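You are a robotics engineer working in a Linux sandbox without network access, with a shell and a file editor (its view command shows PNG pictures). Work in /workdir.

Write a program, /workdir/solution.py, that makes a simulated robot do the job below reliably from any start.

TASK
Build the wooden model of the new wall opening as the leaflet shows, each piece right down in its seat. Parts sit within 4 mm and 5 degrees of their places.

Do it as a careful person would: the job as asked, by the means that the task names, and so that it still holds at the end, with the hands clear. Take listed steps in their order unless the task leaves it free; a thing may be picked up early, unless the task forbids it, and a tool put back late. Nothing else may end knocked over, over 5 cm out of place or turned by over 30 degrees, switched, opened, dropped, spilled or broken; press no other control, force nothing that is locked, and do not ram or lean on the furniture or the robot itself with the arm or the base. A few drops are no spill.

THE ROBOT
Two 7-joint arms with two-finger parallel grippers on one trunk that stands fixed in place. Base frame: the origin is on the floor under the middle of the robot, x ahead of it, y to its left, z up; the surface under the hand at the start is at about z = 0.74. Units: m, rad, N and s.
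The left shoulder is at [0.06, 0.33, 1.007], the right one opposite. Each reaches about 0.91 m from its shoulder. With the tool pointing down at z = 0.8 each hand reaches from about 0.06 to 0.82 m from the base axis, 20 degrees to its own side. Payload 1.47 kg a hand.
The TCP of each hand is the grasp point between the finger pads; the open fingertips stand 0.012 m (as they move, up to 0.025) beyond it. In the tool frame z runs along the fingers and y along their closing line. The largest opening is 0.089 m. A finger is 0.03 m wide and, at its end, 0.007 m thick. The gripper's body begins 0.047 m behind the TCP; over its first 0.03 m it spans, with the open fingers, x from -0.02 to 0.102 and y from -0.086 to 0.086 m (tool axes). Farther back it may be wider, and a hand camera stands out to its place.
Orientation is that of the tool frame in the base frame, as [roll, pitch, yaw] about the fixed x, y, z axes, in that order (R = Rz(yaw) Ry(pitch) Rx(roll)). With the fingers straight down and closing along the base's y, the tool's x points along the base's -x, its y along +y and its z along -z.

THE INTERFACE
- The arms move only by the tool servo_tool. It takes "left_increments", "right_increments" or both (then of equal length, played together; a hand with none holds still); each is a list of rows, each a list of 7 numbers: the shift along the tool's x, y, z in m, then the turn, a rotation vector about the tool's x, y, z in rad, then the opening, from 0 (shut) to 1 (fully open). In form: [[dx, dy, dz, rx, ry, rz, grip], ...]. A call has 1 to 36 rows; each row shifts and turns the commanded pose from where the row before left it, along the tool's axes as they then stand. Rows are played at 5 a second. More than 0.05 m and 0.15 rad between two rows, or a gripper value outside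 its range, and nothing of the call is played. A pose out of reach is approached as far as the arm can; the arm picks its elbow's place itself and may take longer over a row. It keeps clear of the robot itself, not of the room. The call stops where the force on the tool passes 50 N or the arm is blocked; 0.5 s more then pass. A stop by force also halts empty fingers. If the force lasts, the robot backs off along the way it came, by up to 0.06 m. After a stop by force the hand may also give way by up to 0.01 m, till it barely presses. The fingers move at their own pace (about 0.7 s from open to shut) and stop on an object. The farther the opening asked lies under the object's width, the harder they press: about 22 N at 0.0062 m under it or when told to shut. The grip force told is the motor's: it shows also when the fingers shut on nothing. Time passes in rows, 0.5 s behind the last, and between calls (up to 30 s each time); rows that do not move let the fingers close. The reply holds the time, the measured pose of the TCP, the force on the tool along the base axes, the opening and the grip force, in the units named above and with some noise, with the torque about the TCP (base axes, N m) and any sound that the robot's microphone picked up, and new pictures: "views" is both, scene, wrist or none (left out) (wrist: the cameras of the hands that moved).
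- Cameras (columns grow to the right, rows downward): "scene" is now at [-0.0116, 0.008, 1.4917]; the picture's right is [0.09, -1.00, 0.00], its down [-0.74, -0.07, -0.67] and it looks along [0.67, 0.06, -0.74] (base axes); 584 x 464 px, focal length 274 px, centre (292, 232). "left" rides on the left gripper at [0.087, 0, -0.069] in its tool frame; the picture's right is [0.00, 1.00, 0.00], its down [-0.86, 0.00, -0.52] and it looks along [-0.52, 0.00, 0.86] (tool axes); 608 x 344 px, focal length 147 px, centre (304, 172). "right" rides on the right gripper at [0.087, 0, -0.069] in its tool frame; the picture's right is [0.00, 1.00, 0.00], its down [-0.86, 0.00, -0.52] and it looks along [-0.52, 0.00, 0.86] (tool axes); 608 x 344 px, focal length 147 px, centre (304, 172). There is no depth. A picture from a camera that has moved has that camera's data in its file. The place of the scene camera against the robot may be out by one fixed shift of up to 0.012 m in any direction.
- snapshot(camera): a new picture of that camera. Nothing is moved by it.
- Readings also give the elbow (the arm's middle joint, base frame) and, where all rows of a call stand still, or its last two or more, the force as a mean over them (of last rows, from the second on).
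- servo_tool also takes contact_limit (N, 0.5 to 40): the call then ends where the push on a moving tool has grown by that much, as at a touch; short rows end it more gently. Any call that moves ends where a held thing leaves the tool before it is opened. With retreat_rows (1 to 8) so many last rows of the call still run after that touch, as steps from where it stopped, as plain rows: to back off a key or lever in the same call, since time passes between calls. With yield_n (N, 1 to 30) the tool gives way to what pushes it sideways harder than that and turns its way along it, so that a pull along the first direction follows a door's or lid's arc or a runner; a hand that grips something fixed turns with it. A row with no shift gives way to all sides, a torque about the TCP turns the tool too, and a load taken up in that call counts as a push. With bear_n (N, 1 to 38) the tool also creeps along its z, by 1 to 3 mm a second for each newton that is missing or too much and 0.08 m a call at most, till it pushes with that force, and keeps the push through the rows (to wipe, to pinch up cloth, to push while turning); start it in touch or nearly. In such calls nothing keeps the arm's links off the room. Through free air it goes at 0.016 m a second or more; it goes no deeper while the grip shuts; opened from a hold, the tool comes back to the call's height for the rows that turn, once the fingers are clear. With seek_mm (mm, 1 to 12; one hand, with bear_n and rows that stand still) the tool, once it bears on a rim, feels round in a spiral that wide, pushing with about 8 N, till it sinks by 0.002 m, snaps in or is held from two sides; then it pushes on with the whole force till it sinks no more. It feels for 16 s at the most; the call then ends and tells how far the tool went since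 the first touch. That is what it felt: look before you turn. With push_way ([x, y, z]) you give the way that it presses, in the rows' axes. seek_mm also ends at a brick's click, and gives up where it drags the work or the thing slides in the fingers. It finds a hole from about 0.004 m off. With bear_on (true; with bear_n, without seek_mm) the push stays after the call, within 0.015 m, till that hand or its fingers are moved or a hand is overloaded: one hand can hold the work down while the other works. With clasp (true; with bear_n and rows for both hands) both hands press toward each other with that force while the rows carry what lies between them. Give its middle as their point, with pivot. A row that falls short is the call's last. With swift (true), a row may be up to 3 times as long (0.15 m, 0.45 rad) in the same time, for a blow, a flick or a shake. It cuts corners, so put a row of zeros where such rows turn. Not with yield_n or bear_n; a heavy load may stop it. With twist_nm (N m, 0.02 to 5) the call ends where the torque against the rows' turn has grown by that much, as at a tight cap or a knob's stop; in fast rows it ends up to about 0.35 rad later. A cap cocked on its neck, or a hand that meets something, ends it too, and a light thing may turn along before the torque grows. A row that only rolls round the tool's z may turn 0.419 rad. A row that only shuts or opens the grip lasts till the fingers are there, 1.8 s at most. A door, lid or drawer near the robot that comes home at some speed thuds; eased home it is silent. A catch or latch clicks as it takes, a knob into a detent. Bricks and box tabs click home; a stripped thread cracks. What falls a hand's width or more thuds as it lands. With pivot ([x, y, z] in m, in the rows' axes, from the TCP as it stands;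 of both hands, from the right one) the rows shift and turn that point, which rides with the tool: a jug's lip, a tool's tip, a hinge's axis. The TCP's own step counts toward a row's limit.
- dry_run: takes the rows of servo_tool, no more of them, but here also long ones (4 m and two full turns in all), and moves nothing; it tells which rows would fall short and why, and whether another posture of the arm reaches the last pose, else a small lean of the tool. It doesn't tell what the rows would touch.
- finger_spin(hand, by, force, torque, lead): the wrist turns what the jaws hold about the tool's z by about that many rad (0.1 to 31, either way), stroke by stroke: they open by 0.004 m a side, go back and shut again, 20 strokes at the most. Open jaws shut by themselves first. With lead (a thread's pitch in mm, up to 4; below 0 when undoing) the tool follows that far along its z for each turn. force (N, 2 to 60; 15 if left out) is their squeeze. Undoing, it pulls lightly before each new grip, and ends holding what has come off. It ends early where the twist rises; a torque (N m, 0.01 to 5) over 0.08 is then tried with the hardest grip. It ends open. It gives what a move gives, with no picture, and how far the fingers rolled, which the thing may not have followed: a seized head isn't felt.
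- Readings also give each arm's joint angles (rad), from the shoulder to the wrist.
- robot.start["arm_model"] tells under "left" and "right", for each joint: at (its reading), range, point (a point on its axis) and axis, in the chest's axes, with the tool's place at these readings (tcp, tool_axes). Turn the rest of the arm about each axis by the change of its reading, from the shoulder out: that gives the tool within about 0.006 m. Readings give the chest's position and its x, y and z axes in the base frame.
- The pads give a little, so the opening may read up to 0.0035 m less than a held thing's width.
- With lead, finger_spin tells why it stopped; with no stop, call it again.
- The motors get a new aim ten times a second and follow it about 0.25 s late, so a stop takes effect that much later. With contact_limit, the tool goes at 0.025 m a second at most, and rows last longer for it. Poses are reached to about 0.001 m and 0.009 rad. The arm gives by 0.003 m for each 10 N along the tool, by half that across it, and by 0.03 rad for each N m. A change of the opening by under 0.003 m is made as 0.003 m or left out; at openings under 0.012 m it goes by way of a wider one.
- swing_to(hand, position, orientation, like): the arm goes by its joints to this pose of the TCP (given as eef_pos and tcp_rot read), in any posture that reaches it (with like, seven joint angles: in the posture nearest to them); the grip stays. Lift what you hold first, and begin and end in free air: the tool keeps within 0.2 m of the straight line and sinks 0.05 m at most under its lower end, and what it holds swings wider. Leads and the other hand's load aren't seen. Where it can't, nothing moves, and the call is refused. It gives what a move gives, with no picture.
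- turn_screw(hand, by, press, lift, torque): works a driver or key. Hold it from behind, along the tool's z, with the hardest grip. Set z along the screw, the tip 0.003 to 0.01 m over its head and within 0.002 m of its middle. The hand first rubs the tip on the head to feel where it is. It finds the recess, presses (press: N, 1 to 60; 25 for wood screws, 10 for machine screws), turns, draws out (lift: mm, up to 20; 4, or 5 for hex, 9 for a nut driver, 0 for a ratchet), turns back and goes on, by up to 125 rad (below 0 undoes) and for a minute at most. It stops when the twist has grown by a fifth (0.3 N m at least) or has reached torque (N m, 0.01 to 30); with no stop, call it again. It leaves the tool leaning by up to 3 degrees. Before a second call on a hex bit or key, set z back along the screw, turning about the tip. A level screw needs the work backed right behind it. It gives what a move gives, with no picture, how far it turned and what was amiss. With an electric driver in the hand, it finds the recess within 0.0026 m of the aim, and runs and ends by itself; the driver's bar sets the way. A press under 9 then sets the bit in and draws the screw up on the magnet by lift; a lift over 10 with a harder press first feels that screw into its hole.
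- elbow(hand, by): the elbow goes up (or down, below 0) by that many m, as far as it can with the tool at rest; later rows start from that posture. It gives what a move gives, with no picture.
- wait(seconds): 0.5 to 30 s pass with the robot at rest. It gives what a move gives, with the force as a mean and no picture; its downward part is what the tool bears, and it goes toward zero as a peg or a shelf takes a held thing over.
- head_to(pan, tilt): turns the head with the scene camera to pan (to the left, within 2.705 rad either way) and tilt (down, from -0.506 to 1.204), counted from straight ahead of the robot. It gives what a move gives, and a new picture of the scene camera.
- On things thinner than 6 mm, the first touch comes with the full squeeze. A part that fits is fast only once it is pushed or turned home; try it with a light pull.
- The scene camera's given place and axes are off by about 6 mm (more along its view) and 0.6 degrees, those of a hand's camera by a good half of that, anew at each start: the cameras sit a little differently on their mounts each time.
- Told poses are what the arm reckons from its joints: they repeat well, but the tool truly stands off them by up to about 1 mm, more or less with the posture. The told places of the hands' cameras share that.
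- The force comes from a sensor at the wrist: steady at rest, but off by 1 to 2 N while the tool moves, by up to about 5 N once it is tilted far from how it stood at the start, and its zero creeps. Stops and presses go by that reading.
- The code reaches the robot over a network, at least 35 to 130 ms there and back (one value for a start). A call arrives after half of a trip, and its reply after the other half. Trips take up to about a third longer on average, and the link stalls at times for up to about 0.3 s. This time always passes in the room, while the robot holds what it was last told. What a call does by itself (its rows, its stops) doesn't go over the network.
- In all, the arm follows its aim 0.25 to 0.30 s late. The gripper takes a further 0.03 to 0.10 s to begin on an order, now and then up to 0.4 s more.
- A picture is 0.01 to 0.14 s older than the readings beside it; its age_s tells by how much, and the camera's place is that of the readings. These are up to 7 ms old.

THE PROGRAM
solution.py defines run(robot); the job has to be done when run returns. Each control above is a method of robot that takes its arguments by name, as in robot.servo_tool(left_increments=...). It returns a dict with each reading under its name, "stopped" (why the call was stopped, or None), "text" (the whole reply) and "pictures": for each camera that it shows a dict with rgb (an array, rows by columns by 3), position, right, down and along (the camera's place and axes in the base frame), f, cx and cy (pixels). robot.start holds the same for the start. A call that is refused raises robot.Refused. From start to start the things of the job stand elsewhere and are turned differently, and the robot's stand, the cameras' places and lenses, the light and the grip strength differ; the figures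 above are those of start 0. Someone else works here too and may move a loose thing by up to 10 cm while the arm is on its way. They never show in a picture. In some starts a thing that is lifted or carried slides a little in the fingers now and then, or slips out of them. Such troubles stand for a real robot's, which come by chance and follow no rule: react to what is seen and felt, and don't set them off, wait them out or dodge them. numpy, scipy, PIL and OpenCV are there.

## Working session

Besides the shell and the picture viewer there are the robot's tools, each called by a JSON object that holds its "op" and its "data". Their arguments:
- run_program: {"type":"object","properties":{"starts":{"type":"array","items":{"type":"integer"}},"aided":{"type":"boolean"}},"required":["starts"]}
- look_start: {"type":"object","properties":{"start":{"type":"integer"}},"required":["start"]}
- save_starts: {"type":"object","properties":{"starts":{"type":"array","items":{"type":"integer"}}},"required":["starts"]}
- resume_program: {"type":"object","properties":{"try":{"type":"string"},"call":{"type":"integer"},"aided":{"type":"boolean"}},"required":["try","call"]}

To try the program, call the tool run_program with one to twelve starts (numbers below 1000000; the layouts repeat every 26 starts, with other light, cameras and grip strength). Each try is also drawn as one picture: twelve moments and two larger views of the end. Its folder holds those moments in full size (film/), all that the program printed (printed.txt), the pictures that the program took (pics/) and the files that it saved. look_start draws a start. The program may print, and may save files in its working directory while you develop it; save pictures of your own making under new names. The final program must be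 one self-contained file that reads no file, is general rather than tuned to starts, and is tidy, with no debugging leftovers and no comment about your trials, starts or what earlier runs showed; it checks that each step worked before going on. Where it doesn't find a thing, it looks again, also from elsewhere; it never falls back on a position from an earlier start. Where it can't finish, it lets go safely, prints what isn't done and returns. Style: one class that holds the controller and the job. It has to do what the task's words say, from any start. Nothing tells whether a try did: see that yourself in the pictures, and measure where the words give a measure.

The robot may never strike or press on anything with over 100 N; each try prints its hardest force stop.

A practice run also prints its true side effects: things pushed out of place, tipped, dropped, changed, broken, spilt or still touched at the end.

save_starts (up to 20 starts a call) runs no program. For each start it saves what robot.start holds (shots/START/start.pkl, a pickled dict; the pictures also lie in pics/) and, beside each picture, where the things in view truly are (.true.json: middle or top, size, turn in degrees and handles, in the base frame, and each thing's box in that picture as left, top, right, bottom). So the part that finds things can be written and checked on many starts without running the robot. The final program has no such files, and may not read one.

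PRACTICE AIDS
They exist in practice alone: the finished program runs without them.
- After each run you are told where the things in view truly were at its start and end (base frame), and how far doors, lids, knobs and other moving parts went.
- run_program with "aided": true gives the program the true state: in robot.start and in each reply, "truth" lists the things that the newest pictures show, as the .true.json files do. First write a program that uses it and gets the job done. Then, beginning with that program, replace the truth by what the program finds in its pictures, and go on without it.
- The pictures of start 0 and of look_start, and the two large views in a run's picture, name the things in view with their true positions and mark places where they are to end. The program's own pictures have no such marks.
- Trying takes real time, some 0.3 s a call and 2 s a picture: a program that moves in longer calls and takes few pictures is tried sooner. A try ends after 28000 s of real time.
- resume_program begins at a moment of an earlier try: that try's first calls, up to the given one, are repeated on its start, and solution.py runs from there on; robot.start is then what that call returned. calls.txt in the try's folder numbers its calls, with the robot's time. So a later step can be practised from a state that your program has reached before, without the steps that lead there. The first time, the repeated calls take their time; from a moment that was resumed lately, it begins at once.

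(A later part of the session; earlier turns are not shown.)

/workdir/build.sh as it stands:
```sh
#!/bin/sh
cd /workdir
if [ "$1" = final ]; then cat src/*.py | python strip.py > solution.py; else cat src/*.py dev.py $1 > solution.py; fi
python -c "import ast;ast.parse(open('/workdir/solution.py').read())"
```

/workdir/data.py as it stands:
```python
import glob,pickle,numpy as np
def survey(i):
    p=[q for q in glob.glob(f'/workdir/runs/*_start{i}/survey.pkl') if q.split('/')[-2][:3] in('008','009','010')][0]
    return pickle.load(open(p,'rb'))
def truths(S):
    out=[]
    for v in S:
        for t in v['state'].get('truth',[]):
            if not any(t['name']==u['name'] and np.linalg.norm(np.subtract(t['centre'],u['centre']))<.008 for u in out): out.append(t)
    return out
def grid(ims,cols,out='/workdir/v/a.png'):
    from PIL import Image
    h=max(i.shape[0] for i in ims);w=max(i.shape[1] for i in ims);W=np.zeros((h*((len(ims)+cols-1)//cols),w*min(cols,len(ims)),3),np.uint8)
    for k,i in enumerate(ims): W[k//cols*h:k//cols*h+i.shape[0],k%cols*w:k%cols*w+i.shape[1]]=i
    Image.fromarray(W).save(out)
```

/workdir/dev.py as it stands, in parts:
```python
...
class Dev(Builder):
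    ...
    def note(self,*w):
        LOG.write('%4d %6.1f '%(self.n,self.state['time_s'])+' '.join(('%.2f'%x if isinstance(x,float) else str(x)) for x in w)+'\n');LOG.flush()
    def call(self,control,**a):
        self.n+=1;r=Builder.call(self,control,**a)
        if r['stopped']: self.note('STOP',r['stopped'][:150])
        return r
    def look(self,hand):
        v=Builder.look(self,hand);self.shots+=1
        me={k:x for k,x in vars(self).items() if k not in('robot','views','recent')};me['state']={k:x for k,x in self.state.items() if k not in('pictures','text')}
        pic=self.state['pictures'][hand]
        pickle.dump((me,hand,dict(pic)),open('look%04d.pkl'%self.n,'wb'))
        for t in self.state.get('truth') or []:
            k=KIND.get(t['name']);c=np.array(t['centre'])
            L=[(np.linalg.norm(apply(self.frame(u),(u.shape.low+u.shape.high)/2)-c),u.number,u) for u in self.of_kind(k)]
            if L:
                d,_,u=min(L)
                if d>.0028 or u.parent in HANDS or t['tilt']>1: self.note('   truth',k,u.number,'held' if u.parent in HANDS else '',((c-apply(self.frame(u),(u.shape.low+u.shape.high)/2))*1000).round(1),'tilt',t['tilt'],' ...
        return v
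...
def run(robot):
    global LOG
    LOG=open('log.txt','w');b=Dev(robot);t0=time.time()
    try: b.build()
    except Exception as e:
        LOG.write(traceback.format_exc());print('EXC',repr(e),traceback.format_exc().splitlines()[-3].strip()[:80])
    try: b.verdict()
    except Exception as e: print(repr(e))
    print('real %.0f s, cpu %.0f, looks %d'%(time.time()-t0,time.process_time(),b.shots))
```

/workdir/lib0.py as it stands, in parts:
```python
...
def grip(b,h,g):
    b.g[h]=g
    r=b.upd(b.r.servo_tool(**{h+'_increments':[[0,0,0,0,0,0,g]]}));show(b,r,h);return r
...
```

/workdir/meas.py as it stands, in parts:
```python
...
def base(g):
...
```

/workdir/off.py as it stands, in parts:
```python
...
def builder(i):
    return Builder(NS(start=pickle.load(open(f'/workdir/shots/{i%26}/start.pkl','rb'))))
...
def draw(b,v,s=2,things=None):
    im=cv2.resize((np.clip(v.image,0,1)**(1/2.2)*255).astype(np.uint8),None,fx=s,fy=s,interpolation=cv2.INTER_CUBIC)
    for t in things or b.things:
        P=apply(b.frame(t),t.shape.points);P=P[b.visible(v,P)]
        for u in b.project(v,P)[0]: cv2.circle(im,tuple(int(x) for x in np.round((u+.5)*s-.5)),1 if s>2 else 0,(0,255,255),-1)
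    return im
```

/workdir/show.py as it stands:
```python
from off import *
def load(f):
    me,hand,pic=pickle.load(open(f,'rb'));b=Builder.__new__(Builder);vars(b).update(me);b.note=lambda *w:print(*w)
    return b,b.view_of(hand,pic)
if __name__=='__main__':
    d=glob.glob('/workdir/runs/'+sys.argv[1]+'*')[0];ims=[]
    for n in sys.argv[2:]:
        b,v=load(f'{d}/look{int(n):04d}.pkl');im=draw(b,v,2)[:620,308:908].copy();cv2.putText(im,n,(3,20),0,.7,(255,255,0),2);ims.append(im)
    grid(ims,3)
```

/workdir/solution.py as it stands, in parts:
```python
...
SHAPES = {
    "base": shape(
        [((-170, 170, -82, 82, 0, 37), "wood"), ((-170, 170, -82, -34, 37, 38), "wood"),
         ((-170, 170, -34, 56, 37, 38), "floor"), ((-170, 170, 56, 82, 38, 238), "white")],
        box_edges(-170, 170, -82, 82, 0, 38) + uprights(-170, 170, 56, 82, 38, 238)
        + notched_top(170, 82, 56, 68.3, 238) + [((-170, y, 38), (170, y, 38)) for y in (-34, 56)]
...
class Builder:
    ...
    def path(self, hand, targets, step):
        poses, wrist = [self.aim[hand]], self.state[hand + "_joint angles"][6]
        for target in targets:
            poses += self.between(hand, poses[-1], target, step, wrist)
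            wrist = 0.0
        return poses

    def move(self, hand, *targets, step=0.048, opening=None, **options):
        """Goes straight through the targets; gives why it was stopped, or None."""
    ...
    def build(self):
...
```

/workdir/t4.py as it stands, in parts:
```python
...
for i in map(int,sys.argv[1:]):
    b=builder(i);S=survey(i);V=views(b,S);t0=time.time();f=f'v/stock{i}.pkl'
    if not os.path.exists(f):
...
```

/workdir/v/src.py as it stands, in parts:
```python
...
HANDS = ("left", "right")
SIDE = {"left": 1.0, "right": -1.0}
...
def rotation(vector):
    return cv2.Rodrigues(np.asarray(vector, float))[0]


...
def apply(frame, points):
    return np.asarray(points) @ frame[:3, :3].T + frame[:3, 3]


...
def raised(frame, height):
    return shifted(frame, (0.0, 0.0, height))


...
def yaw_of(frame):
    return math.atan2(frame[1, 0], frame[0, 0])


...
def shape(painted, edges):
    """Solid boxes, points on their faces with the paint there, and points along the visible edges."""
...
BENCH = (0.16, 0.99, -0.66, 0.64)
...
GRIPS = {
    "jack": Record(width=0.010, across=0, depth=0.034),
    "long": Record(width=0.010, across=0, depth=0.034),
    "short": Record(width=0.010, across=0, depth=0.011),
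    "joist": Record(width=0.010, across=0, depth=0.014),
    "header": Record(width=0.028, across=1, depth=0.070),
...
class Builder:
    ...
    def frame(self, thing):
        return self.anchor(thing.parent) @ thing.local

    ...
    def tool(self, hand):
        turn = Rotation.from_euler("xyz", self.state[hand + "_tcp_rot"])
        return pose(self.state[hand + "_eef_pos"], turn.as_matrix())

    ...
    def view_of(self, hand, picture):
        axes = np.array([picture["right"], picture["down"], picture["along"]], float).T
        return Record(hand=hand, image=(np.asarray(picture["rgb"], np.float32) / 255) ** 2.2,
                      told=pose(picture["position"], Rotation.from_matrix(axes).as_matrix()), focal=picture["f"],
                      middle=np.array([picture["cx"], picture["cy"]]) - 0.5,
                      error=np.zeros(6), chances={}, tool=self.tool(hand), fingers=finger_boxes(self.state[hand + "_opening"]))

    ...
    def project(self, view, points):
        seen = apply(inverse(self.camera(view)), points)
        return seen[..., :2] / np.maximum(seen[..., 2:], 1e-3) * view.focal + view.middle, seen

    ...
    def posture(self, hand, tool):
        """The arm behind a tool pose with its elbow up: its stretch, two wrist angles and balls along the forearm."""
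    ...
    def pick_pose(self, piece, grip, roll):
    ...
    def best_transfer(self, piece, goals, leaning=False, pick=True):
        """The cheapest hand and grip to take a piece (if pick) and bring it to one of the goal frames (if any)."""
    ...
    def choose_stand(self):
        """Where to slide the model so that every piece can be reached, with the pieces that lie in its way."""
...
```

```bash
cd /workdir && cat runs/013_start16/log.txt | cut -c1-160 | tail -30; echo; grep -v steer runs/013_start6/log.txt | cut -c1-170 | sed -n '22,200p'
```

```text
  20   52.5 search joist 0.84 [0.463 0.344]
  20   52.5 search joist 0.83 [0.435 0.175]
  20   52.5 search joist 0.83 [0.525 0.261]
  20   52.5 search joist 0.83 [0.577 0.462]
  20   52.5 survey 0.88 {'left': array([0.001, 0.   , 0.001, 0.008, 0.003, 0.004]), 'right': array([ 0.001,  0.   ,  0.009,  0.002, -0.001, -0.005])}
  20   52.5 calibration [-0.033 -0.099] [0.447 0.34 ]
  20   52.5 stand here 10.67
  20   52.5 stow joist right 4.17 0.70 0.12 [0.    0.05  0.032] [0.27 0.08]
  20   52.5 route 5 -0.02
Traceback (most recent call last):
  File "solution.py", line 1239, in run
    try: b.build()
         ~~~~~~~^^
  File "solution.py", line 1183, in build
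    self.prepare()
    ~~~~~~~~~~~~^^
  File "solution.py", line 1127, in prepare
    self.stow(piece)
    ~~~~~~~~~^^^^^^^
  File "solution.py", line 1083, in stow
    if self.take(plan):
       ~~~~~~~~~^^^^^^
  File "solution.py", line 1014, in take
    view = self.view_from(hand, hover)
  File "solution.py", line 953, in view_from
    self.travel(hand, tool)
    ~~~~~~~~~~~^^^^^^^^^^^^
  File "solution.py", line 737, in travel
    raise Trouble("no free way for the %s hand" % hand)
<run_path>.Trouble: no free way for the right hand

  20   49.4 survey 0.87 {'left': array([ 0.   ,  0.001,  0.003,  0.005, -0.004, -0.001]), 'right': array([-0.001, -0.001,  0.004,  0.003, -0.006, -0.002])}
  20   49.4 calibration [-0.215 -0.234] [0.297 0.504]
  20   49.4 stand here 226.92
  20   49.4 stand [ 0.49  -0.105] 1 8.88 15.11
  20   49.4 stand [ 0.455 -0.105] 1 9.12 15.18
  20   49.4 stand [ 0.525 -0.105] 1 9.33 17.42
  20   49.4 stand [ 0.42  -0.105] 1 9.47 15.37
  20   49.4 stand [ 0.42 -0.14] 1 9.51 15.35
  20   49.4 stand [ 0.56  -0.105] 1 10.05 18.45
  20   49.4 stand [ 0.595 -0.105] 1 12.79 58.60
  20   49.4 stow plate left 0.09 0.20 0.00 [0.   0.   0.03] [0.31 0.12]
  20   49.4 route 1 0.09
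  21   72.9 route 1 0.00
  23   78.1 confirm plate 0.82 [1.241 0.503] 0
  25   82.0 shut 32.00 [-0.5 -0.2 -0.1]
  26   84.0 route 3 0.00
  28   86.8    truth plate 14 held [ 0.2 -0.1 -0.7] tilt 0 dyaw -0.2
  28   86.8 grip 0.88 [ 0.7 -0.3  0.9] [ 0. -3. -1.]
  30   90.0 STOP stopped in row 5 (left hand): the force on the tool changed by as much as was asked; the commanded pose now lies on the row's line, as far along as th
  30   90.0 down 1.40 [-0.2 -0.1 -1.1] stopped in row 5 (left hand): the force on the tool changed by as much as was asked; the commanded pose now lies on the row's line,
  33   93.4 confirm plate 0.94 [ 0.017 -0.216] -4
  33   93.4 pull right 0.48 [0.    0.069 0.22 ] 0.00 [-0.275 -0.031 -0.   ]
  33   93.4 route 1 0.01
  34   97.1 route 1 0.00
  36  102.9 confirm base 0.95 [-0.538 -0.037] 0
  39  108.4   drag [-2.5  1.9 -3.5] [0.11, -0.24, 0.29] 25.90 [-1.7  1.9  0.3]
  40  109.2   drag [-1.4  2.5 -6.5] [0.0, -0.04, 0.15] 25.90 [-1.6  1.9  0.3]
  41  110.0   drag [ 0.7  2.6 -9.1] [0.33, -0.12, 0.4] 25.90 [-1.6  1.9  0.3]
  42  111.8   drag [  1.3   0.1 -11.7] [0.07, -0.22, 0.45] 25.90 [-34.5  -4.8  -0.2]
  43  113.6   drag [  1.4   1.  -16. ] [-0.19, -0.15, 0.38] 25.90 [-68.9  -6.9   1.1]
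  44  115.4   drag [  2.6   0.6 -13.1] [-0.12, -0.09, 0.39] 25.90 [-102.1  -11.2    1.8]
  45  117.2   drag [  4.    0.6 -10.7] [0.11, -0.22, 0.37] 25.90 [-136.1  -15.2    2.1]
  46  119.0   drag [  4.2   0.1 -11.6] [0.09, -0.21, 0.15] 25.90 [-170.3  -18.5    1.8]
  47  120.8   drag [ 3.4  1.  -4.6] [-0.06, -0.2, 0.23] 25.90 [-205.1  -22.2    1.4]
  48  122.6   drag [ 2.5  0.6 -7. ] [0.11, -0.32, 0.22] 25.90 [-240.3  -26.2    1.4]
  49  124.3   drag [ 1.4  1.  -9.5] [-0.22, -0.03, 0.38] 25.90 [-275.4  -29.3    2. ]
  53  129.6    truth base 1  [ 8.8  5.5 -0.2] tilt 0 dyaw 0.7
  53  129.6 confirm base 0.96 [7.962 4.869] 5
  53  129.6 stand here 6.39
  53  129.6 plan jack right 1.00 0.50 [0.    0.    0.128]
  53  129.6 route 3 0.00
  55  134.1 confirm rack 0.94 [-0.193  0.198] 0
  55  134.1 refine jack 0.68 [ 0.1  0.1 -0. ] [-1. -0. -4.]
  59  139.8 shut 10.10 [-0.1  0.1 -0.4]
  60  141.8 route 5 0.00
  62  150.5    truth jack 5 held [ 0.3 -0.   0.6] tilt 0 dyaw -0.4
  62  150.5 grip 0.76 [-0.2  1.8  0.2] [14.  0.  0.]
  62  150.5 confirm base 0.98 [-0.452  0.444] -1
  66  155.3 STOP stopped in row 7 (right hand): the force on the tool changed by as much as was asked; the commanded pose now lies on the row's line, as far along as t
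  66  155.3 down 31.10 [ 0.1  0.3 -0.5] stopped in row 7 (right hand): the force on the tool changed by as much as was asked; the commanded pose now lies on the row's lin
  67  156.4 route 1 0.01
  69  158.1    truth jack 5 held [ 0.9 -0.3  0.4] tilt 1 dyaw -0.7
  69  158.1 grip 0.80 [-0.5 -1.5 -0.2] [-10.   2.   0.]
  69  158.1 confirm base 0.97 [0.065 0.083] 0
  75  167.0 STOP stopped in row 19 (right hand): the force on the tool changed by as much as was asked; the commanded pose now lies on the row's line, as far along as 
  75  167.0 down -0.40 [-0.4 -0.4  0.3] stopped in row 19 (right hand): the force on the tool changed by as much as was asked; the commanded pose now lies on the row's li
  78  170.2 confirm base 0.97 [ 0.02  -0.014] 0
  78  170.2 refine jack 0.85 [-0.2  0.1 -0. ] [-1. -1.  4.]
  78  170.2 plan jack right 1.05 0.50 [0.    0.    0.128]
  78  170.2 route 3 0.00
  80  177.3 confirm rack 0.94 [-0.056 -0.429] 3
  80  177.3 refine jack 0.52 [-0.1  0.  -0. ] [-1.  0.  2.]
  82  181.3 shut 10.10 [-0.3 -0.2  1.6]
  83  183.3 route 5 0.00
  85  191.8    truth jack 9 held [-0.6 -0.2 -0.2] tilt 0 dyaw -0.7
  85  191.8 grip 0.68 [-0.8 -1.1 -0.1] [-7.  3.  0.]
  85  191.8 confirm base 0.97 [ 0.151 -0.249] 0
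  89  196.2 STOP stopped in row 6 (right hand): the force on the tool changed by as much as was asked; the commanded pose now lies on the row's line, as far along as t
  89  196.2 down 33.10 [-0.5 -0.4  0.2] stopped in row 6 (right hand): the force on the tool changed by as much as was asked; the commanded pose now lies on the row's lin
  90  197.4 route 1 0.01
  92  199.0    truth jack 9 held [ 0.1  0.5 -0.2] tilt 0 dyaw -0.7
  92  199.0 grip 0.88 [ 0.   0.3 -0.1] [ 2. -2. -0.]
  92  199.0 confirm base 0.97 [-0.051 -0.016] 0
  97  206.9 STOP stopped in row 18 (right hand): the force on the tool changed by as much as was asked; the commanded pose now lies on the row's line, as far along as 
  97  206.9 down -0.70 [-0.1 -0.5  0.4] stopped in row 18 (right hand): the force on the tool changed by as much as was asked; the commanded pose now lies on the row's li
 100  210.1 confirm base 0.97 [ 0.054 -0.134] -1
 100  210.1 refine jack 0.67 [-0.  0.  0.] [-1. -2.  1.]
 100  210.1 plan long right 0.12 0.20 [0.    0.    0.198]
 100  210.1 route 3 0.00
 102  216.8 confirm rack 0.90 [-1.592 -0.048] -1
 102  216.8 refine long 0.86 [ 0.2  0.1 -0. ] [-4. -1. -3.]
 104  220.7 shut 10.10 [-0.3 -0.1  0.3]
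 105  222.7 route 5 -0.00
 107  228.5    truth long 7 held [ 0.6 -0.6 -0.4] tilt 0 dyaw 0.5
 107  228.5 grip 0.92 [ 0.5  1.4 -0.4] [ 4. -0. -0.]
 107  228.5 confirm base 0.91 [0.206 0.396] 1
 109  234.3 STOP stopped in row 19 (right hand): the force on the tool changed by as much as was asked; the commanded pose now lies on the row's line, as far along as 
 109  234.3 down -0.60 [-0.2 -0.1  0.4] stopped in row 19 (right hand): the force on the tool changed by as much as was asked; the commanded pose now lies on the row's li
 112  237.5 confirm base 0.89 [ 0.048 -0.137] 1
 112  237.5 refine long 0.91 [ 0.2  0.  -0. ] [-1. -5. -5.]
 112  237.5 plan long right 0.10 0.20 [0.    0.    0.198]
 112  237.5 route 3 0.00
 114  240.8 confirm rack 0.95 [1.523 0.386] -1
 114  240.8 refine long 0.82 [0.1 0.  0. ] [ 2.  0. -0.]
 116  244.9 shut 10.10 [-0.2  0.1 -0.1]
 117  246.9 route 5 0.00
 119  252.8    truth long 6 held [ 0.8 -0.4 -0.4] tilt 0 dyaw 0.4
 119  252.8 grip 0.82 [ 1.3  1.1 -0.4] [ 3. -4. -1.]
 119  252.8 confirm base 0.90 [-0.414 -0.81 ] -2
 122  259.2 STOP stopped in row 19 (right hand): the force on the tool changed by as much as was asked; the commanded pose now lies on the row's line, as far along as 
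 122  259.2 down -0.30 [-0.1 -0.1  0.3] stopped in row 19 (right hand): the force on the tool changed by as much as was asked; the commanded pose now lies on the row's li
 125  262.4 confirm base 0.93 [0.193 0.15 ] 1
 125  262.4 refine long 0.93 [ 0. -0.  0.] [ 4.  3. -2.]
 125  262.4 plan header left 1.23 0.30 [-0.022  0.     0.031]
 125  262.4 route 1 0.00
 126  265.8 route 1 0.00
 128  270.4 confirm header 0.92 [0.22 0.94] 1
 130  274.4 shut 28.10 [-0.2 -0.4  0.3]
 131  276.4 route 3 0.00
 133  281.0    truth header 15 held [-0.5 -0.1  0.3] tilt 1 dyaw 0.3
 133  281.0 grip 0.80 [0.4 0.1 1. ] [ 0. -0. -1.]
 133  281.0 confirm base 0.67 [0.575 1.643] -1
 133  281.0 refine long 0.00 [0. 0. 0.] [0. 0. 0.]
 133  281.0 refine long 0.67 [ 0. -0.  0.] [3. 1. 0.]
 137  290.1 STOP stopped in row 28 (left hand): the force on the tool changed by as much as was asked; the commanded pose now lies on the row's line, as far along as t
 137  290.1 down 1.20 [ 0.1 -0.8  0.9] stopped in row 28 (left hand): the force on the tool changed by as much as was asked; the commanded pose now lies on the row's line
 140  293.3 confirm base 0.64 [-0.029  0.579] 2
 140  293.3 refine header 0.76 [ 0.1 -0.1  0.4] [ 0. -1. -2.]
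 140  293.3 plan short right 0.87 0.10 [0.    0.    0.053]
 140  293.3 route 3 0.01
 141  299.3 route 1 0.00
 143  304.5 confirm rack 0.92 [-0.149 -0.104] 1
 143  304.5 refine short 0.80 [-0.1 -0.2  0.1] [ 5. -0. -1.]
 146  309.3 shut 10.10 [-0.2 -0.1  0.1]
 147  311.3 route 3 0.00
 149  315.0    truth short 4 held [ 1.3 -1.5  0.7] tilt 1 dyaw 0.3
 149  315.0 grip 0.48 [ 0.4  0.9 -0.3] [ 5. -2. -0.]
 149  315.0 confirm base 0.89 [-0.207 -1.913] 0
 149  315.0 refine header 0.95 [-0.1  0.8  0.3] [-2. -2. -3.]
 151  319.8 down -1.90 [-0.2  0.1  1.6] None
 154  322.9 confirm base 0.91 [-0.086 -0.126] -1
 154  322.9 refine short 0.82 [ 0.1 -0.1  0. ] [ 4.  0. -1.]
 154  322.9 plan short right 0.73 0.10 [0.    0.    0.053]
 154  322.9 route 3 0.00
 156  326.9 confirm rack 0.92 [-0.325  0.002] 0
 156  326.9 refine short 0.71 [ 0.  -0.2  0. ] [ 3.  1. -1.]
 159  331.7 shut 10.10 [-0.2 -0.1 -0.1]
 160  333.7 route 3 0.00
 162  337.4    truth short 3 held [ 1.  -0.5  0.4] tilt 1 dyaw 0.5
 162  337.4 grip 0.54 [0.4 0.4 0.2] [ 5. -1. -0.]
 162  337.4 confirm base 0.89 [-0.359  0.246] 1
 162  337.4 refine header 0.93 [-0.1  0.7  0. ] [-2. -0.  2.]
 165  342.7 down -1.60 [-0.2  0.   0.1] None
 168  345.9 confirm base 0.91 [ 0.304 -0.13 ] 0
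 168  345.9 refine short 0.86 [ 0.2 -0.   0. ] [ 2.  2. -2.]
 168  345.9 plan short right 0.91 0.20 [0.    0.    0.053]
 168  345.9 route 3 0.00
 170  352.8 confirm rack 0.92 [ 0.076 -0.336] 0
 170  352.8 refine short 0.62 [ 0.1 -0.2  0. ] [ 5.  2. -0.]
 173  357.7 shut 10.10 [-0.3  0.   0.1]
 174  359.7 route 3 0.00
 176  366.5    truth short 8 held [ 0.7 -1.2  0.1] tilt 1 dyaw -0.5
 176  366.5 grip 0.55 [ 0.3  0.5 -0.1] [ 3. -1. -0.]
 176  366.5 confirm base 0.90 [0.152 0.406] 0
 176  366.5 refine header 0.89 [-0.4  0.7  0.4] [-9.  1.  2.]
 178  371.0 down -1.60 [-0.2 -0.5  2.6] None
 181  374.1 confirm base 0.91 [ 0.087 -0.407] 0
 181  374.1 refine short 0.90 [ 0.2 -0.1  0. ] [ 4.  3. -3.]
 181  374.1 plan long right 0.14 0.30 [0.    0.    0.198]
 181  374.1 route 3 0.00
 183  377.7 confirm rack 0.75 [0.524 0.324] -1
 183  377.7 refine long 0.86 [ 0.2 -0.   0. ] [ 4. -1. -3.]
 186  382.3 shut 10.10 [-0.2  0.   0.3]
 187  384.3 route 5 -0.00
Traceback (most recent call last):
  File "solution.py", line 1239, in run
    try: b.build()
         ~~~~~~~^^
  File "solution.py", line 1185, in build
    self.install(seat)
    ~~~~~~~~~~~~^^^^^^
  File "solution.py", line 1179, in install
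    return self.insert(plan.hand, plan.piece, seat, flip)
           ~~~~~~~~~~~^^^^^^^^^^^^^^^^^^^^^^^^^^^^^^^^^^^
  File "solution.py", line 1147, in insert
    view = self.view_from(hand, raised(self.seat_frame(seat) @ flip, depth + 0.018) @ inverse(piece.local))
  File "solution.py", line 953, in view_from
    self.travel(hand, tool)
    ~~~~~~~~~~~^^^^^^^^^^^^
```

View /workdir/runs/013_start6/film.png

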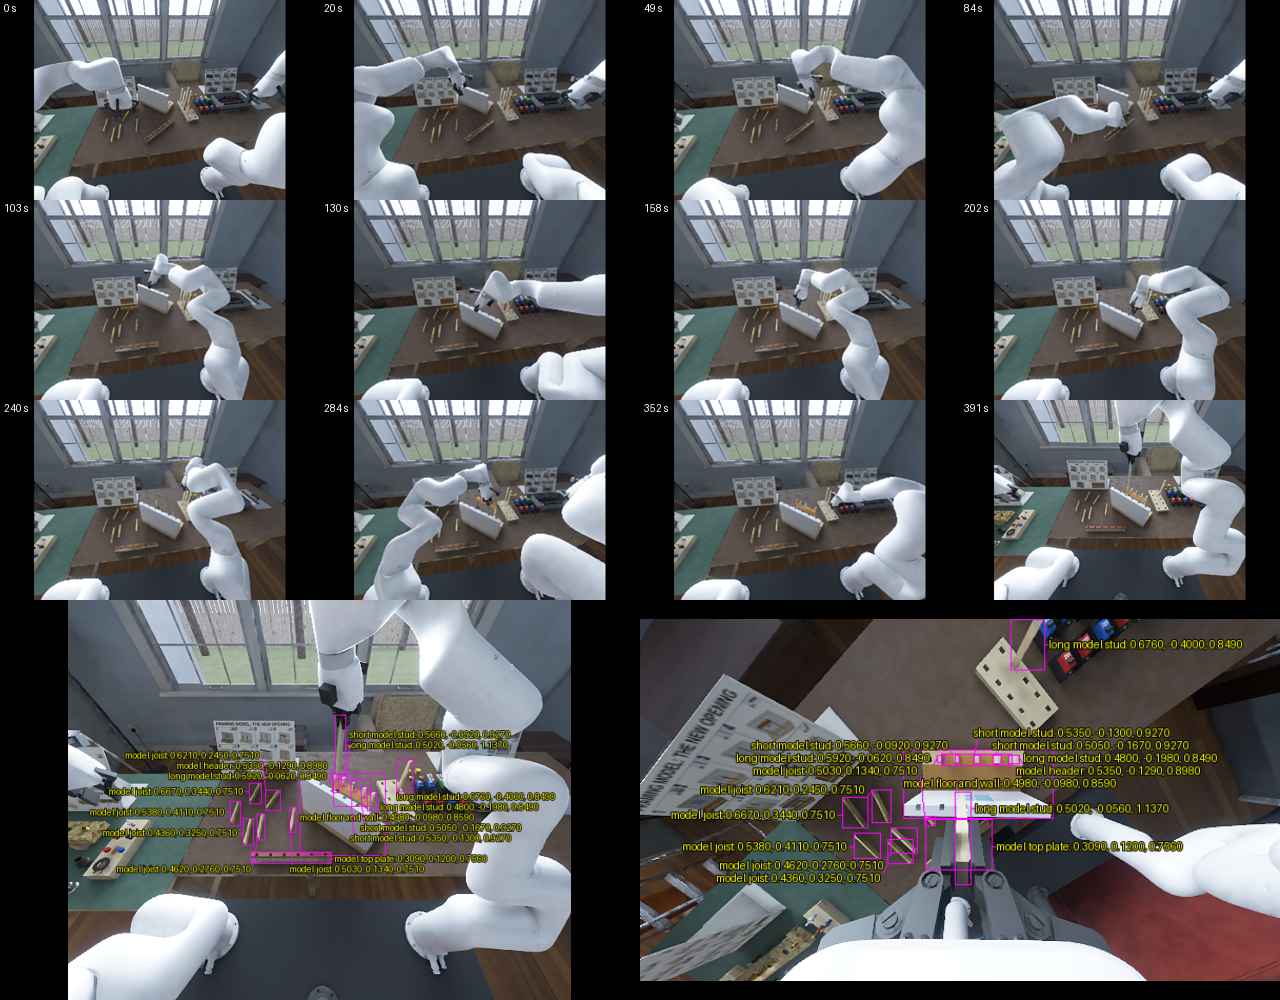

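```bash
cd /workdir && export OMP_NUM_THREADS=1 && tail -4 runs/013_start6/calls.txt | cut -c1-900; cat > show2.py <<'E'
from show import *
d=glob.glob('/workdir/runs/'+sys.argv[1]+'*')[0];ims=[]
for n in sys.argv[2:]:
    b,v=load(f'{d}/look{int(n):04d}.pkl');im=draw(b,v,4)[100:1000,916:1516].copy();cv2.putText(im,n,(3,20),0,.7,(255,255,0),2);ims.append(im)
grid(ims,3)
E
python show2.py 013_start6 62 69 149
```

```text
186 382.3 s servo_tool
187 384.3 s servo_tool
188 389.4 s servo_tool
189 390.5 s head_to
```

View /workdir/v/a.png

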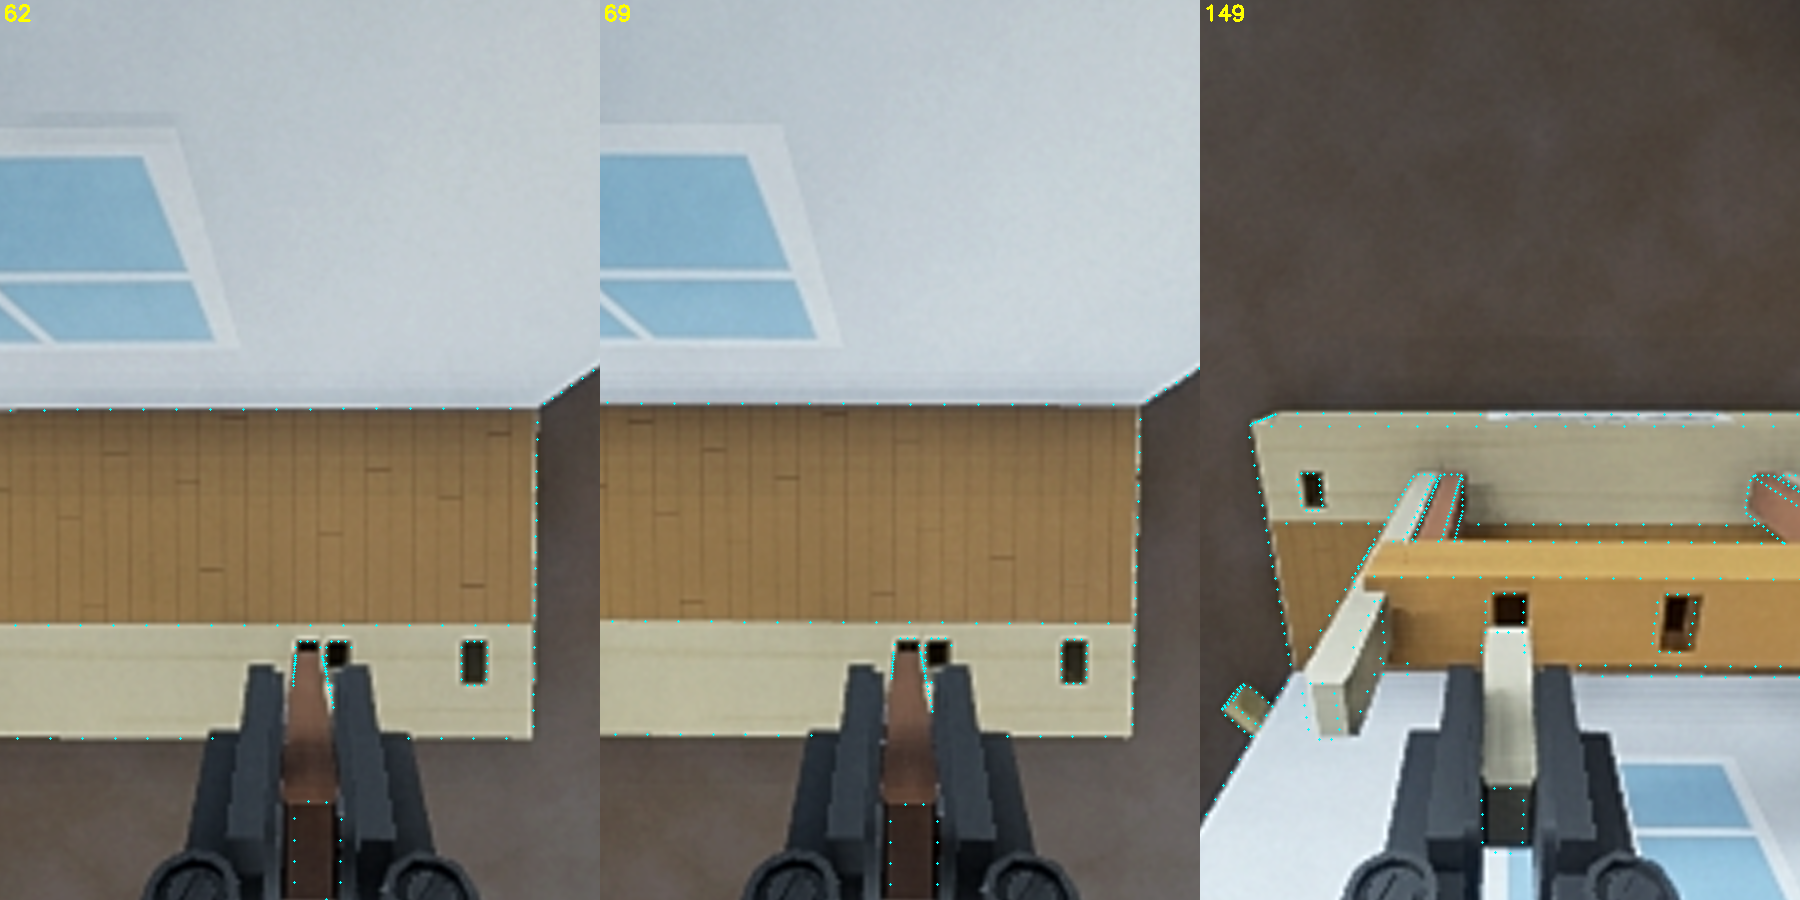

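```bash
cd /workdir && grep -l dry_run runs/*/solution.py | head; grep -rh -i -m3 "fall short\|falls short\|would fall" runs/*/printed.txt runs/*/log.txt 2>/dev/null | cut -c1-600 | head -8; sed -n 1,60p kin0.py | cut -c1-200; python - <<'E'
import pickle
s=pickle.load(open('shots/6/start.pkl','rb'));print(s['arm_model']['right'])
E
```

```text
runs/006_start9/solution.py
{'stopped': None, 'text': 'right hand would fall short: row 1 (row 1: the arm is stretched; short by 0.402 m and 0.0 rad; no clear posture reaches the last pose from here)', 'right hand would fall short': 'row 1 (row 1: the arm is stretched; short by 0.402 m and 0.0 rad; no clear posture reaches the last pose from here)', 'truth': [{'name': 'model floor and wall', 'centre': [0.544, -0.025, 0.859], 'size': [0.34, 0.164, 0.238], 'yaw': -120.0, 'tilt': 0, 'foot_top_z': [0.74, 0.978]}, {'name': 'long model stud', 'centre': [0.73, -0.41, 0.849], 'size': [0.01, 0.018, 0.21], 'yaw': -97.0, 'tilt': 0,
import pickle,numpy as np
from lib0 import *
d=pickle.load(open('/workdir/shots/0/start.pkl','rb'))
class Arm:
    def __init__(s,m,chest):
        s.at=np.array(m['at']);s.pt=np.array(m['point'])+chest;s.ax=np.array(m['axis']);s.ax/=np.linalg.norm(s.ax,axis=1)[:,None]
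        s.tcp=np.array(m['tcp'])+chest;s.R=np.array(m['tool_axes']).T;s.rng=np.array(m['range'])
    def fk(s,q):
        R=np.eye(3);t=np.zeros(3);P=[];A=[]
        for i in range(7):
            P.append(R@s.pt[i]+t);A.append(R@s.ax[i])
            Q=Rot.from_rotvec(s.ax[i]*(q[i]-s.at[i])).as_matrix()
            t=t+R@(s.pt[i]-Q@s.pt[i]);R=R@Q
        return R@s.tcp+t,R@s.R,np.array(P),np.array(A)
if __name__=='__main__':
    np.set_printoptions(precision=4,suppress=True)
    for i in (0,1,5):
      d=pickle.load(open(f'/workdir/shots/{i}/start.pkl','rb'))
      for h in('left','right'):
        a=Arm(d['arm_model'][h],np.array(d['chest position']))
        print(i,h,*a.fk(np.zeros(7)),sep='\n') if i==0 else print(a.fk(np.zeros(7))[0])
    for i in range(26):
      d=pickle.load(open(f'/workdir/shots/{i}/start.pkl','rb'))
      print(i,d['left_eef_pos'],d['left_joint angles'],d['right_eef_pos'],d['right_joint angles'],d['chest position'][2],d['pictures']['left']['f'],d['pictures']['right']['f'],d['pictures']['scene']['
{'at': [-0.77894, -0.2522, -0.02897, 1.88792, -0.00768, 1.50535, 2.3342], 'range': [[-3.05433, 3.05433], [-2.02458, 2.05949], [-3.05433, 3.05433], [-0.05236, 3.15905], [-3.05433, 3.05433], [-1.65806, 3.10669], [-3.05433, 3.05433]], 'point': [[0.06, -0.33, 0.0], [0.06, -0.33, 0.0], [0.008, -0.2786, 0.2837], [0.0431, -0.3154, 0.2968], [0.2827, -0.5662, 0.3519], [0.2827, -0.5662, 0.3519], [0.3353, -0.6211, 0.2549]], 'axis': [[0.0, 0.0, 1.0], [0.7025, 0.7117, 0.0], [-0.1776, 0.1753, 0.9684], [0.7222, 0.6917, 0.0072], [0.6906, -0.7203, -0.065], [0.7218, 0.6921, -0.0004], [0.0, -0.0005, -1.0]], 'slides': [False, False, False, False, False, False, False], 'tcp': [0.3353, -0.6212, 0.1051], 'tool_axes': [[-1.0, -0.001, 0.0], [-0.001, 1.0, -0.0005], [0.0, -0.0005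, -1.0]]}
```

```bash
cd /workdir && export OMP_NUM_THREADS=1 OPENBLAS_NUM_THREADS=1 && cat > top.py <<'E'
from off import *
def top(b,s=420,title=''):
    im=np.full((int(.95*s),int(1.4*s),3),40,np.uint8)
    px=lambda P:np.c_[(0.7-P[:,1])*s,(1.08-P[:,0])*s].round().astype(np.int32)
    if hasattr(b,'bare'):
        for j,i in zip(*np.nonzero(b.bare<.3)): cv2.circle(im,tuple(map(int,px(np.array([[BENCH[0]+i*.01,BENCH[2]+j*.01]]))[0])),1,(90,90,90),-1)
    C={'white':(255,255,255),'base':(200,150,80),'rack':(150,150,110),'joist':(255,255,0),'header':(255,140,0),'plate':(255,70,70),'leaflet':(120,120,160),'board':(120,120,160)}
    for t in b.things:
        for lo,hi in t.shape.boxes:
            P=apply(b.frame(t),np.array(list(itertools.product(*zip(lo,hi)))))
            cv2.fillConvexPoly(im,cv2.convexHull(px(P)),C['white'] if t.kind=='base' and hi[2]>.2 else C.get(t.kind,(0,255,0)))
    for h in HANDS: cv2.circle(im,tuple(map(int,px(np.array([[.14,.33*SIDE[h]]]))[0])),4,(0,200,255),-1)
    cv2.putText(im,title,(3,20),0,.7,(255,255,0),2);return im
def stock(i):
    b=builder(i);vars(b).update({k:v for k,v in pickle.load(open(f'v/stock{i}.pkl','rb')).items() if k!='note'});return b
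if __name__=='__main__': grid([top(stock(int(i)),title=i) for i in sys.argv[1:]],3)
E
python top.py 0 8 16 18 14 11
```

```text
(no output)
```

View /workdir/v/a.png

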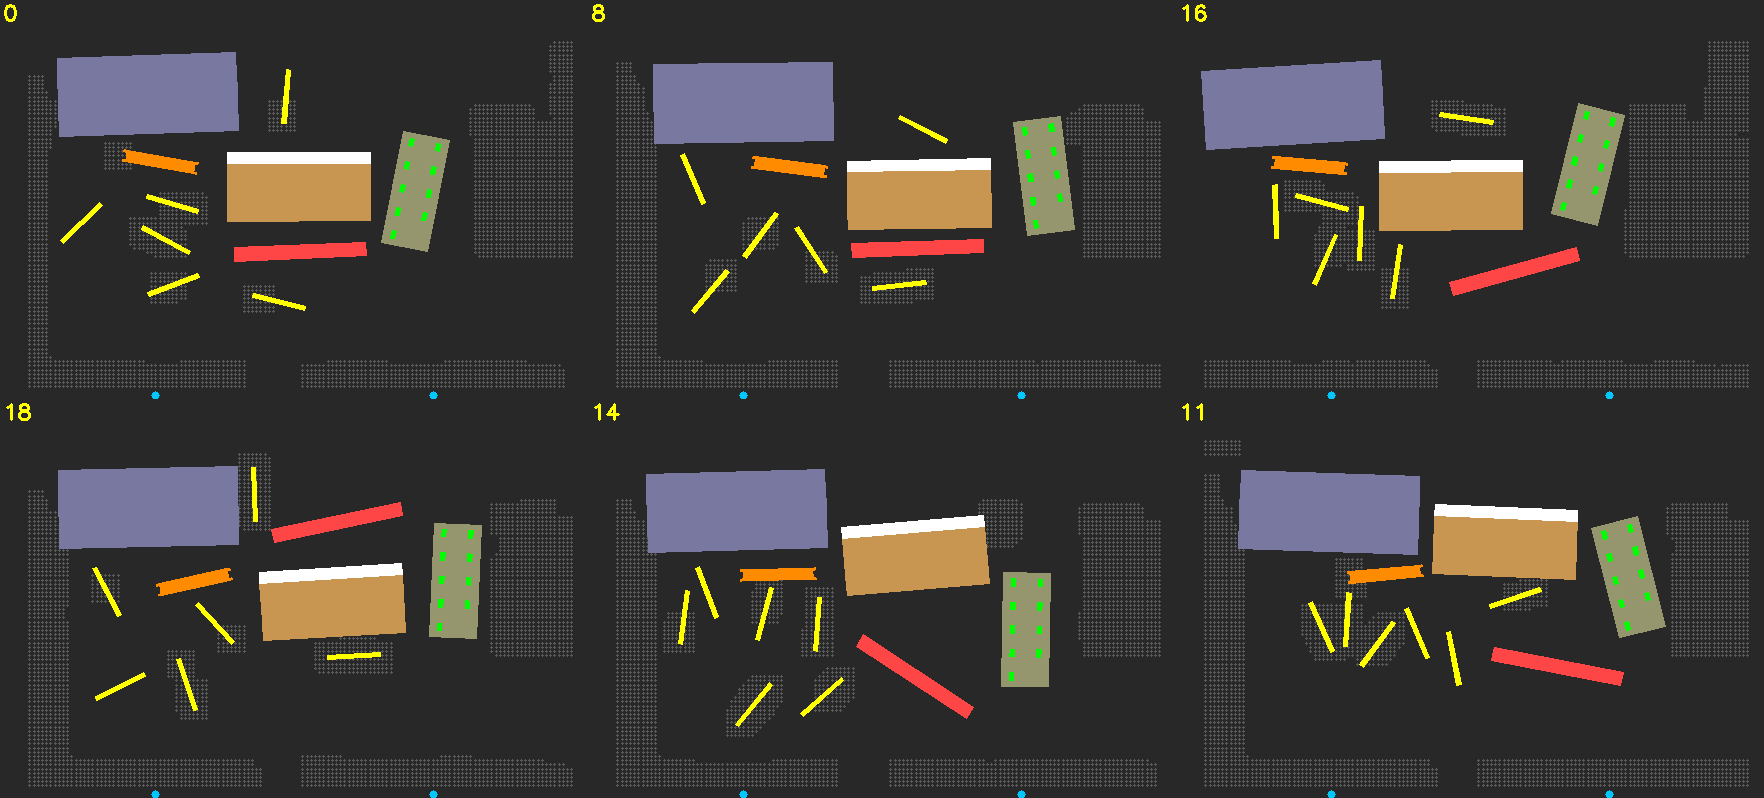

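```bash
cd /workdir && export OMP_NUM_THREADS=1 OPENBLAS_NUM_THREADS=1 && cat > t6.py <<'E'
from top import *
for i in range(26):
    b=stock(i);o=''
    for p in b.things:
        if p.parent is None and p.kind in GRIPS:
            c=b.best_transfer(p,[],leaning=True).cost
            if c>3:
                k=b.base.local;b.base.local=raised(k,-2);q=b.best_transfer(p,[],leaning=True);b.base.local=k
                o+=f' | {p.kind} {p.local[:2,3]} {math.degrees(yaw_of(p.local)):.0f} c{c:.1f} nobase {q.cost:.1f}'+(f' {q.hand[0]} t{math.acos(-q.grip[2,2]):.1f} r{q.roll} s{abs(q.grip[:2,3]).max():.3f} st{b.posture(q.hand,b.pick_pose(p,q.grip,q.roll)).stretch:.3f}' if q.cost<99 else '')
    if o: print(i,o)
b=stock(0);b.note=lambda *w:print(*w);b.choose_stand()
E
python t6.py
```

```text
0  | joist [0.85 0.02] 85 cinf nobase 1.3 l t0.6 r0.0 s0.050 st0.609
2  | joist [ 0.78 -0.05] 4 cinf nobase 1.7 r t0.3 r-0.24 s0.000 st0.619
3  | header [ 0.86 -0.08] 91 cinf nobase 3.4 r t0.3 r-0.5 s0.000 st0.635
5  | joist [ 0.81 -0.07] 14 cinf nobase 2.5 r t0.2 r-0.36 s0.000 st0.625
8  | joist [ 0.77 -0.1 ] 153 cinf nobase 0.3 r t0.5 r0.0 s0.000 st0.600
9  | joist [ 0.79 -0.13] 28 c4.2 nobase 1.5 r t0.3 r-0.12 s0.000 st0.637
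12  | joist [0.81 0.01] 37 cinf nobase 1.6 l t0.5 r-0.12 s0.000 st0.634
13  | header [ 0.81 -0.04] 106 cinf nobase 2.4 l t0.5 r-0.12 s0.070 st0.631
17  | joist [0.79 0.02] 158 cinf nobase 1.5 r t0.5 r0.0 s0.050 st0.627
18  | joist [0.85 0.1 ] 93 cinf nobase 3.6 l t0.5 r-0.36 s0.050 st0.636
20  | joist [ 0.82 -0.09] 122 cinf nobase 0.6 r t0.5 r0.0 s0.019 st0.603
25  | joist [0.82 0.02] 171 cinf nobase 3.0 r t0.5 r0.24 s0.050 st0.639
stand here 45.69188939564609
stand [0.52 0.  ] 1 7.12341272728604 52.258188820620234
stand [0.56 0.  ] 1 7.907336731871566 51.912508663845905
stand [0.49 0.  ] 2 10.472193167233684 55.59804043065114
stand [0.45 0.  ] 2 10.821441541052259 56.544859157377346
stand [0.42 0.  ] 2 11.170932024106722 56.436662228562625
stand [0.59 0.  ] 1 11.482468555288465 51.54436236190808
stand [0.56 0.04] 2 11.609117768224687 54.83574998323893
```

```bash
cd /workdir && export OMP_NUM_THREADS=1 && ls runs/013_start6/film | head -20; ls runs/013_start6/pics | tail -4; cat > t7.py <<'E'
from top import *
ims=[]
def over(b,pic,hand):
    v=b.view_of('left',pic);im=cv2.resize(pic['rgb'],None,fx=2,fy=2,interpolation=cv2.INTER_CUBIC)
    T=b.tool(hand);a=b.posture(hand,T);w=a.balls[0,:3];f=(a.balls[0,:3]-a.balls[1,:3])/.07
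    lat=np.cross(f,(0,0,1));lat/=np.linalg.norm(lat);g=rotation(-lat*.222)@f
    for k in (0,.07,.14,.21,.28):
        for c,col,r in ((w-k*g,(255,0,0),.045),):
            u,s=b.project(v,c[None]);cv2.circle(im,tuple(int(x) for x in u[0]*2),int(2*r/s[0,2]*v.focal),col,1)
    u,s=b.project(v,np.array([w-lat*.1,w-lat*.05,w+lat*.05,w+lat*.1]))
    for q in u: cv2.circle(im,tuple(int(x) for x in q*2),3,(0,160,0),-1)
    return im
for i,h in ((6,'left'),(9,'left'),(12,'left'),(17,'left')):
    b=builder(i);ims.append(over(b,b.state['pictures']['scene'],h)[:500,:700])
grid(ims,2)
E
python t7.py
```

```text
00_0s.png
01_20s.png
02_49s.png
03_84s.png
04_103s.png
05_130s.png
06_158s.png
07_202s.png
08_240s.png
09_284s.png
10_352s.png
11_391s.png
218_right.json
218_right.png
224_scene.json
224_scene.png
```

View /workdir/v/a.png

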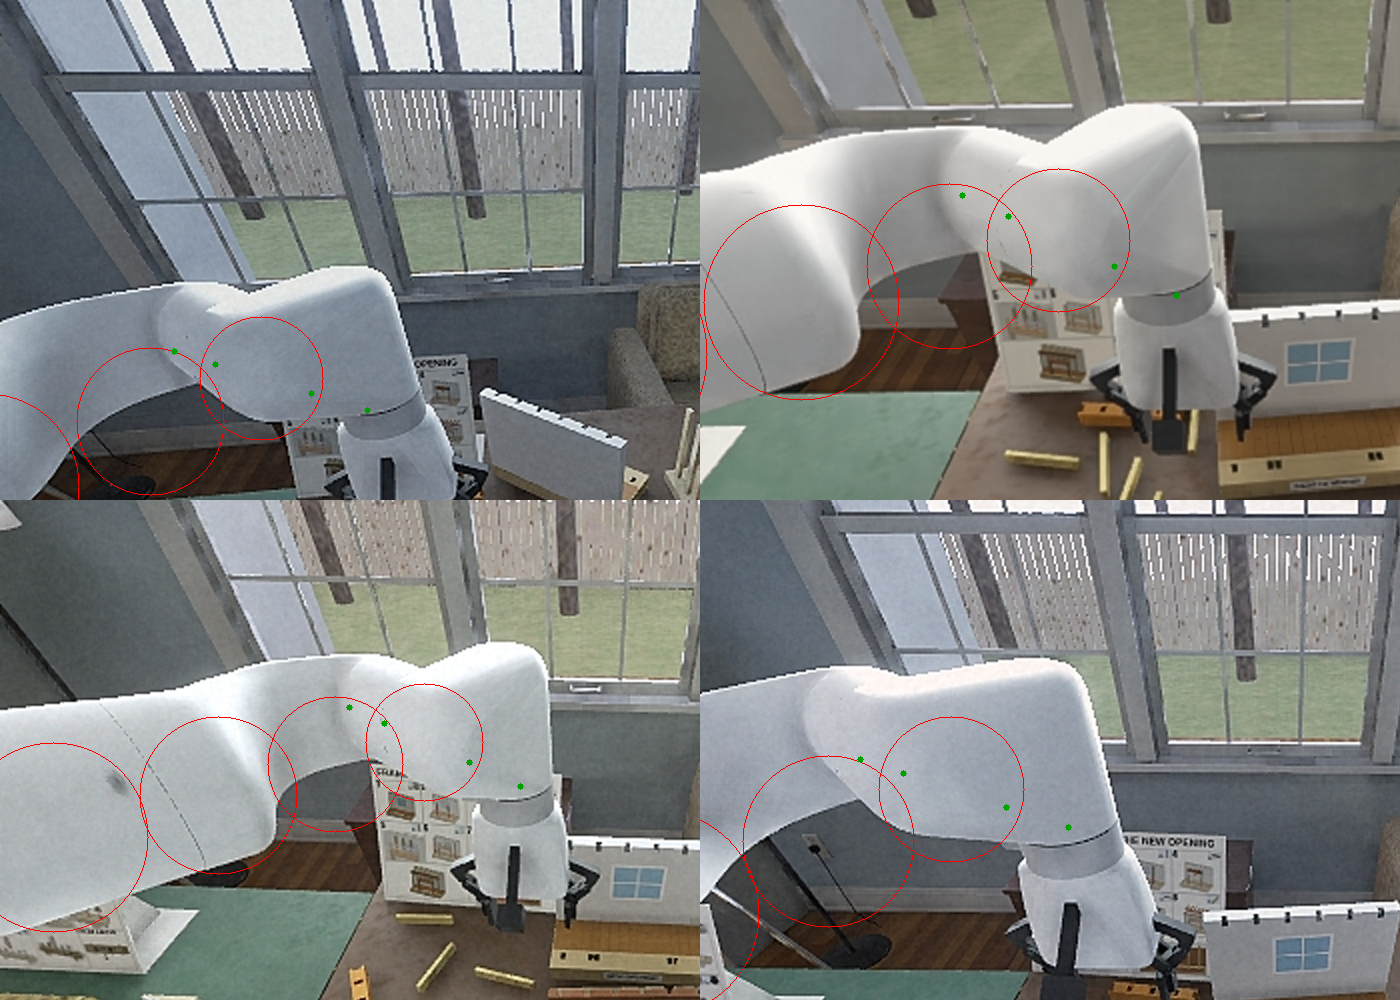

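```bash
cd /workdir && cat > mkresume.py <<'E'
"""mkresume.py RUN LOOK [code]: solution.py that goes on from the state pickled at that look"""
import sys,glob,pickle,base64,zlib,os
d=glob.glob('/workdir/runs/'+sys.argv[1]+'*')[0];me,hand,pic=pickle.load(open(f'{d}/look{int(sys.argv[2]):04d}.pkl','rb'))
code=sys.argv[3] if len(sys.argv)>3 else 'self.finish()'
open('/workdir/v/res.py','w').write('''
import base64,zlib
def _init(self,robot):
    self.robot=robot;vars(self).update(pickle.loads(zlib.decompress(base64.b64decode(%r))));self.state.update(robot.start)
    for t in self.things: t.shape=SHAPES[t.kind]
Dev.__init__=_init
def _build(self):
%s
Dev.build=_build
'''%(base64.b64encode(zlib.compress(pickle.dumps(me))),'\n'.join('    '+l for l in code.split('\\n'))))
os.system('/workdir/build.sh v/res.py');print(os.path.basename(d),me['n'])
E
python - <<'E'
s=open('/workdir/dev.py').read()
s=s.replace("""        if r['stopped']: self.note('STOP',r['stopped'][:150])
""","""        if r['stopped']: self.note('STOP',r['stopped'].split('; the commanded')[0][:150].replace('the force on the tool changed by as much as was asked','touch'))
        extra={k:x for k,x in r.items() if not any(w in k for w in('eef','tcp_rot','force','torque','opening','joint','elbow','chest','head','time_s','stopped','text','pictures','truth'))}
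        if extra: self.note('EXTRA',str(extra)[:300])
        for h in HANDS:
            if h+'_increments' in a and control!='dry_run': TRACE.write('%d %.1f %s rows%d %s q%s el%s F%s w%.1f g%.0f\\n'%(self.n,r['time_s'],h[0],len(a[h+'_increments']),r[h+'_eef_pos'],r[h+'_joint angles'],r[h+'_elbow'],r[h+'_wrist_force'],r[h+'_opening']*1000,r[h+'_finger_force']));TRACE.flush()
""")
s=s.replace("global LOG\n    LOG=","global LOG,TRACE\n    TRACE=open('trace.txt','w');LOG=")
s=s.replace("    def look(self,hand):\n","""    def move(self,hand,*targets,**o):
        r=Builder.move(self,hand,*targets,**o)
        if r=='the arm fell short': self.note('SHORT',[t[:3,3].round(3).tolist() for t in targets[-5:]],self.tool(hand)[:3,3],self.state['text'][:400].replace('\\n',' '))
        return r
    def look(self,hand):
""")
open('/workdir/dev.py','w').write(s)
E
python mkresume.py 013_start6 183 'for seat in self.seats:\n    if seat.piece is None: self.install(seat)'
```

```text
013_start6 183
```

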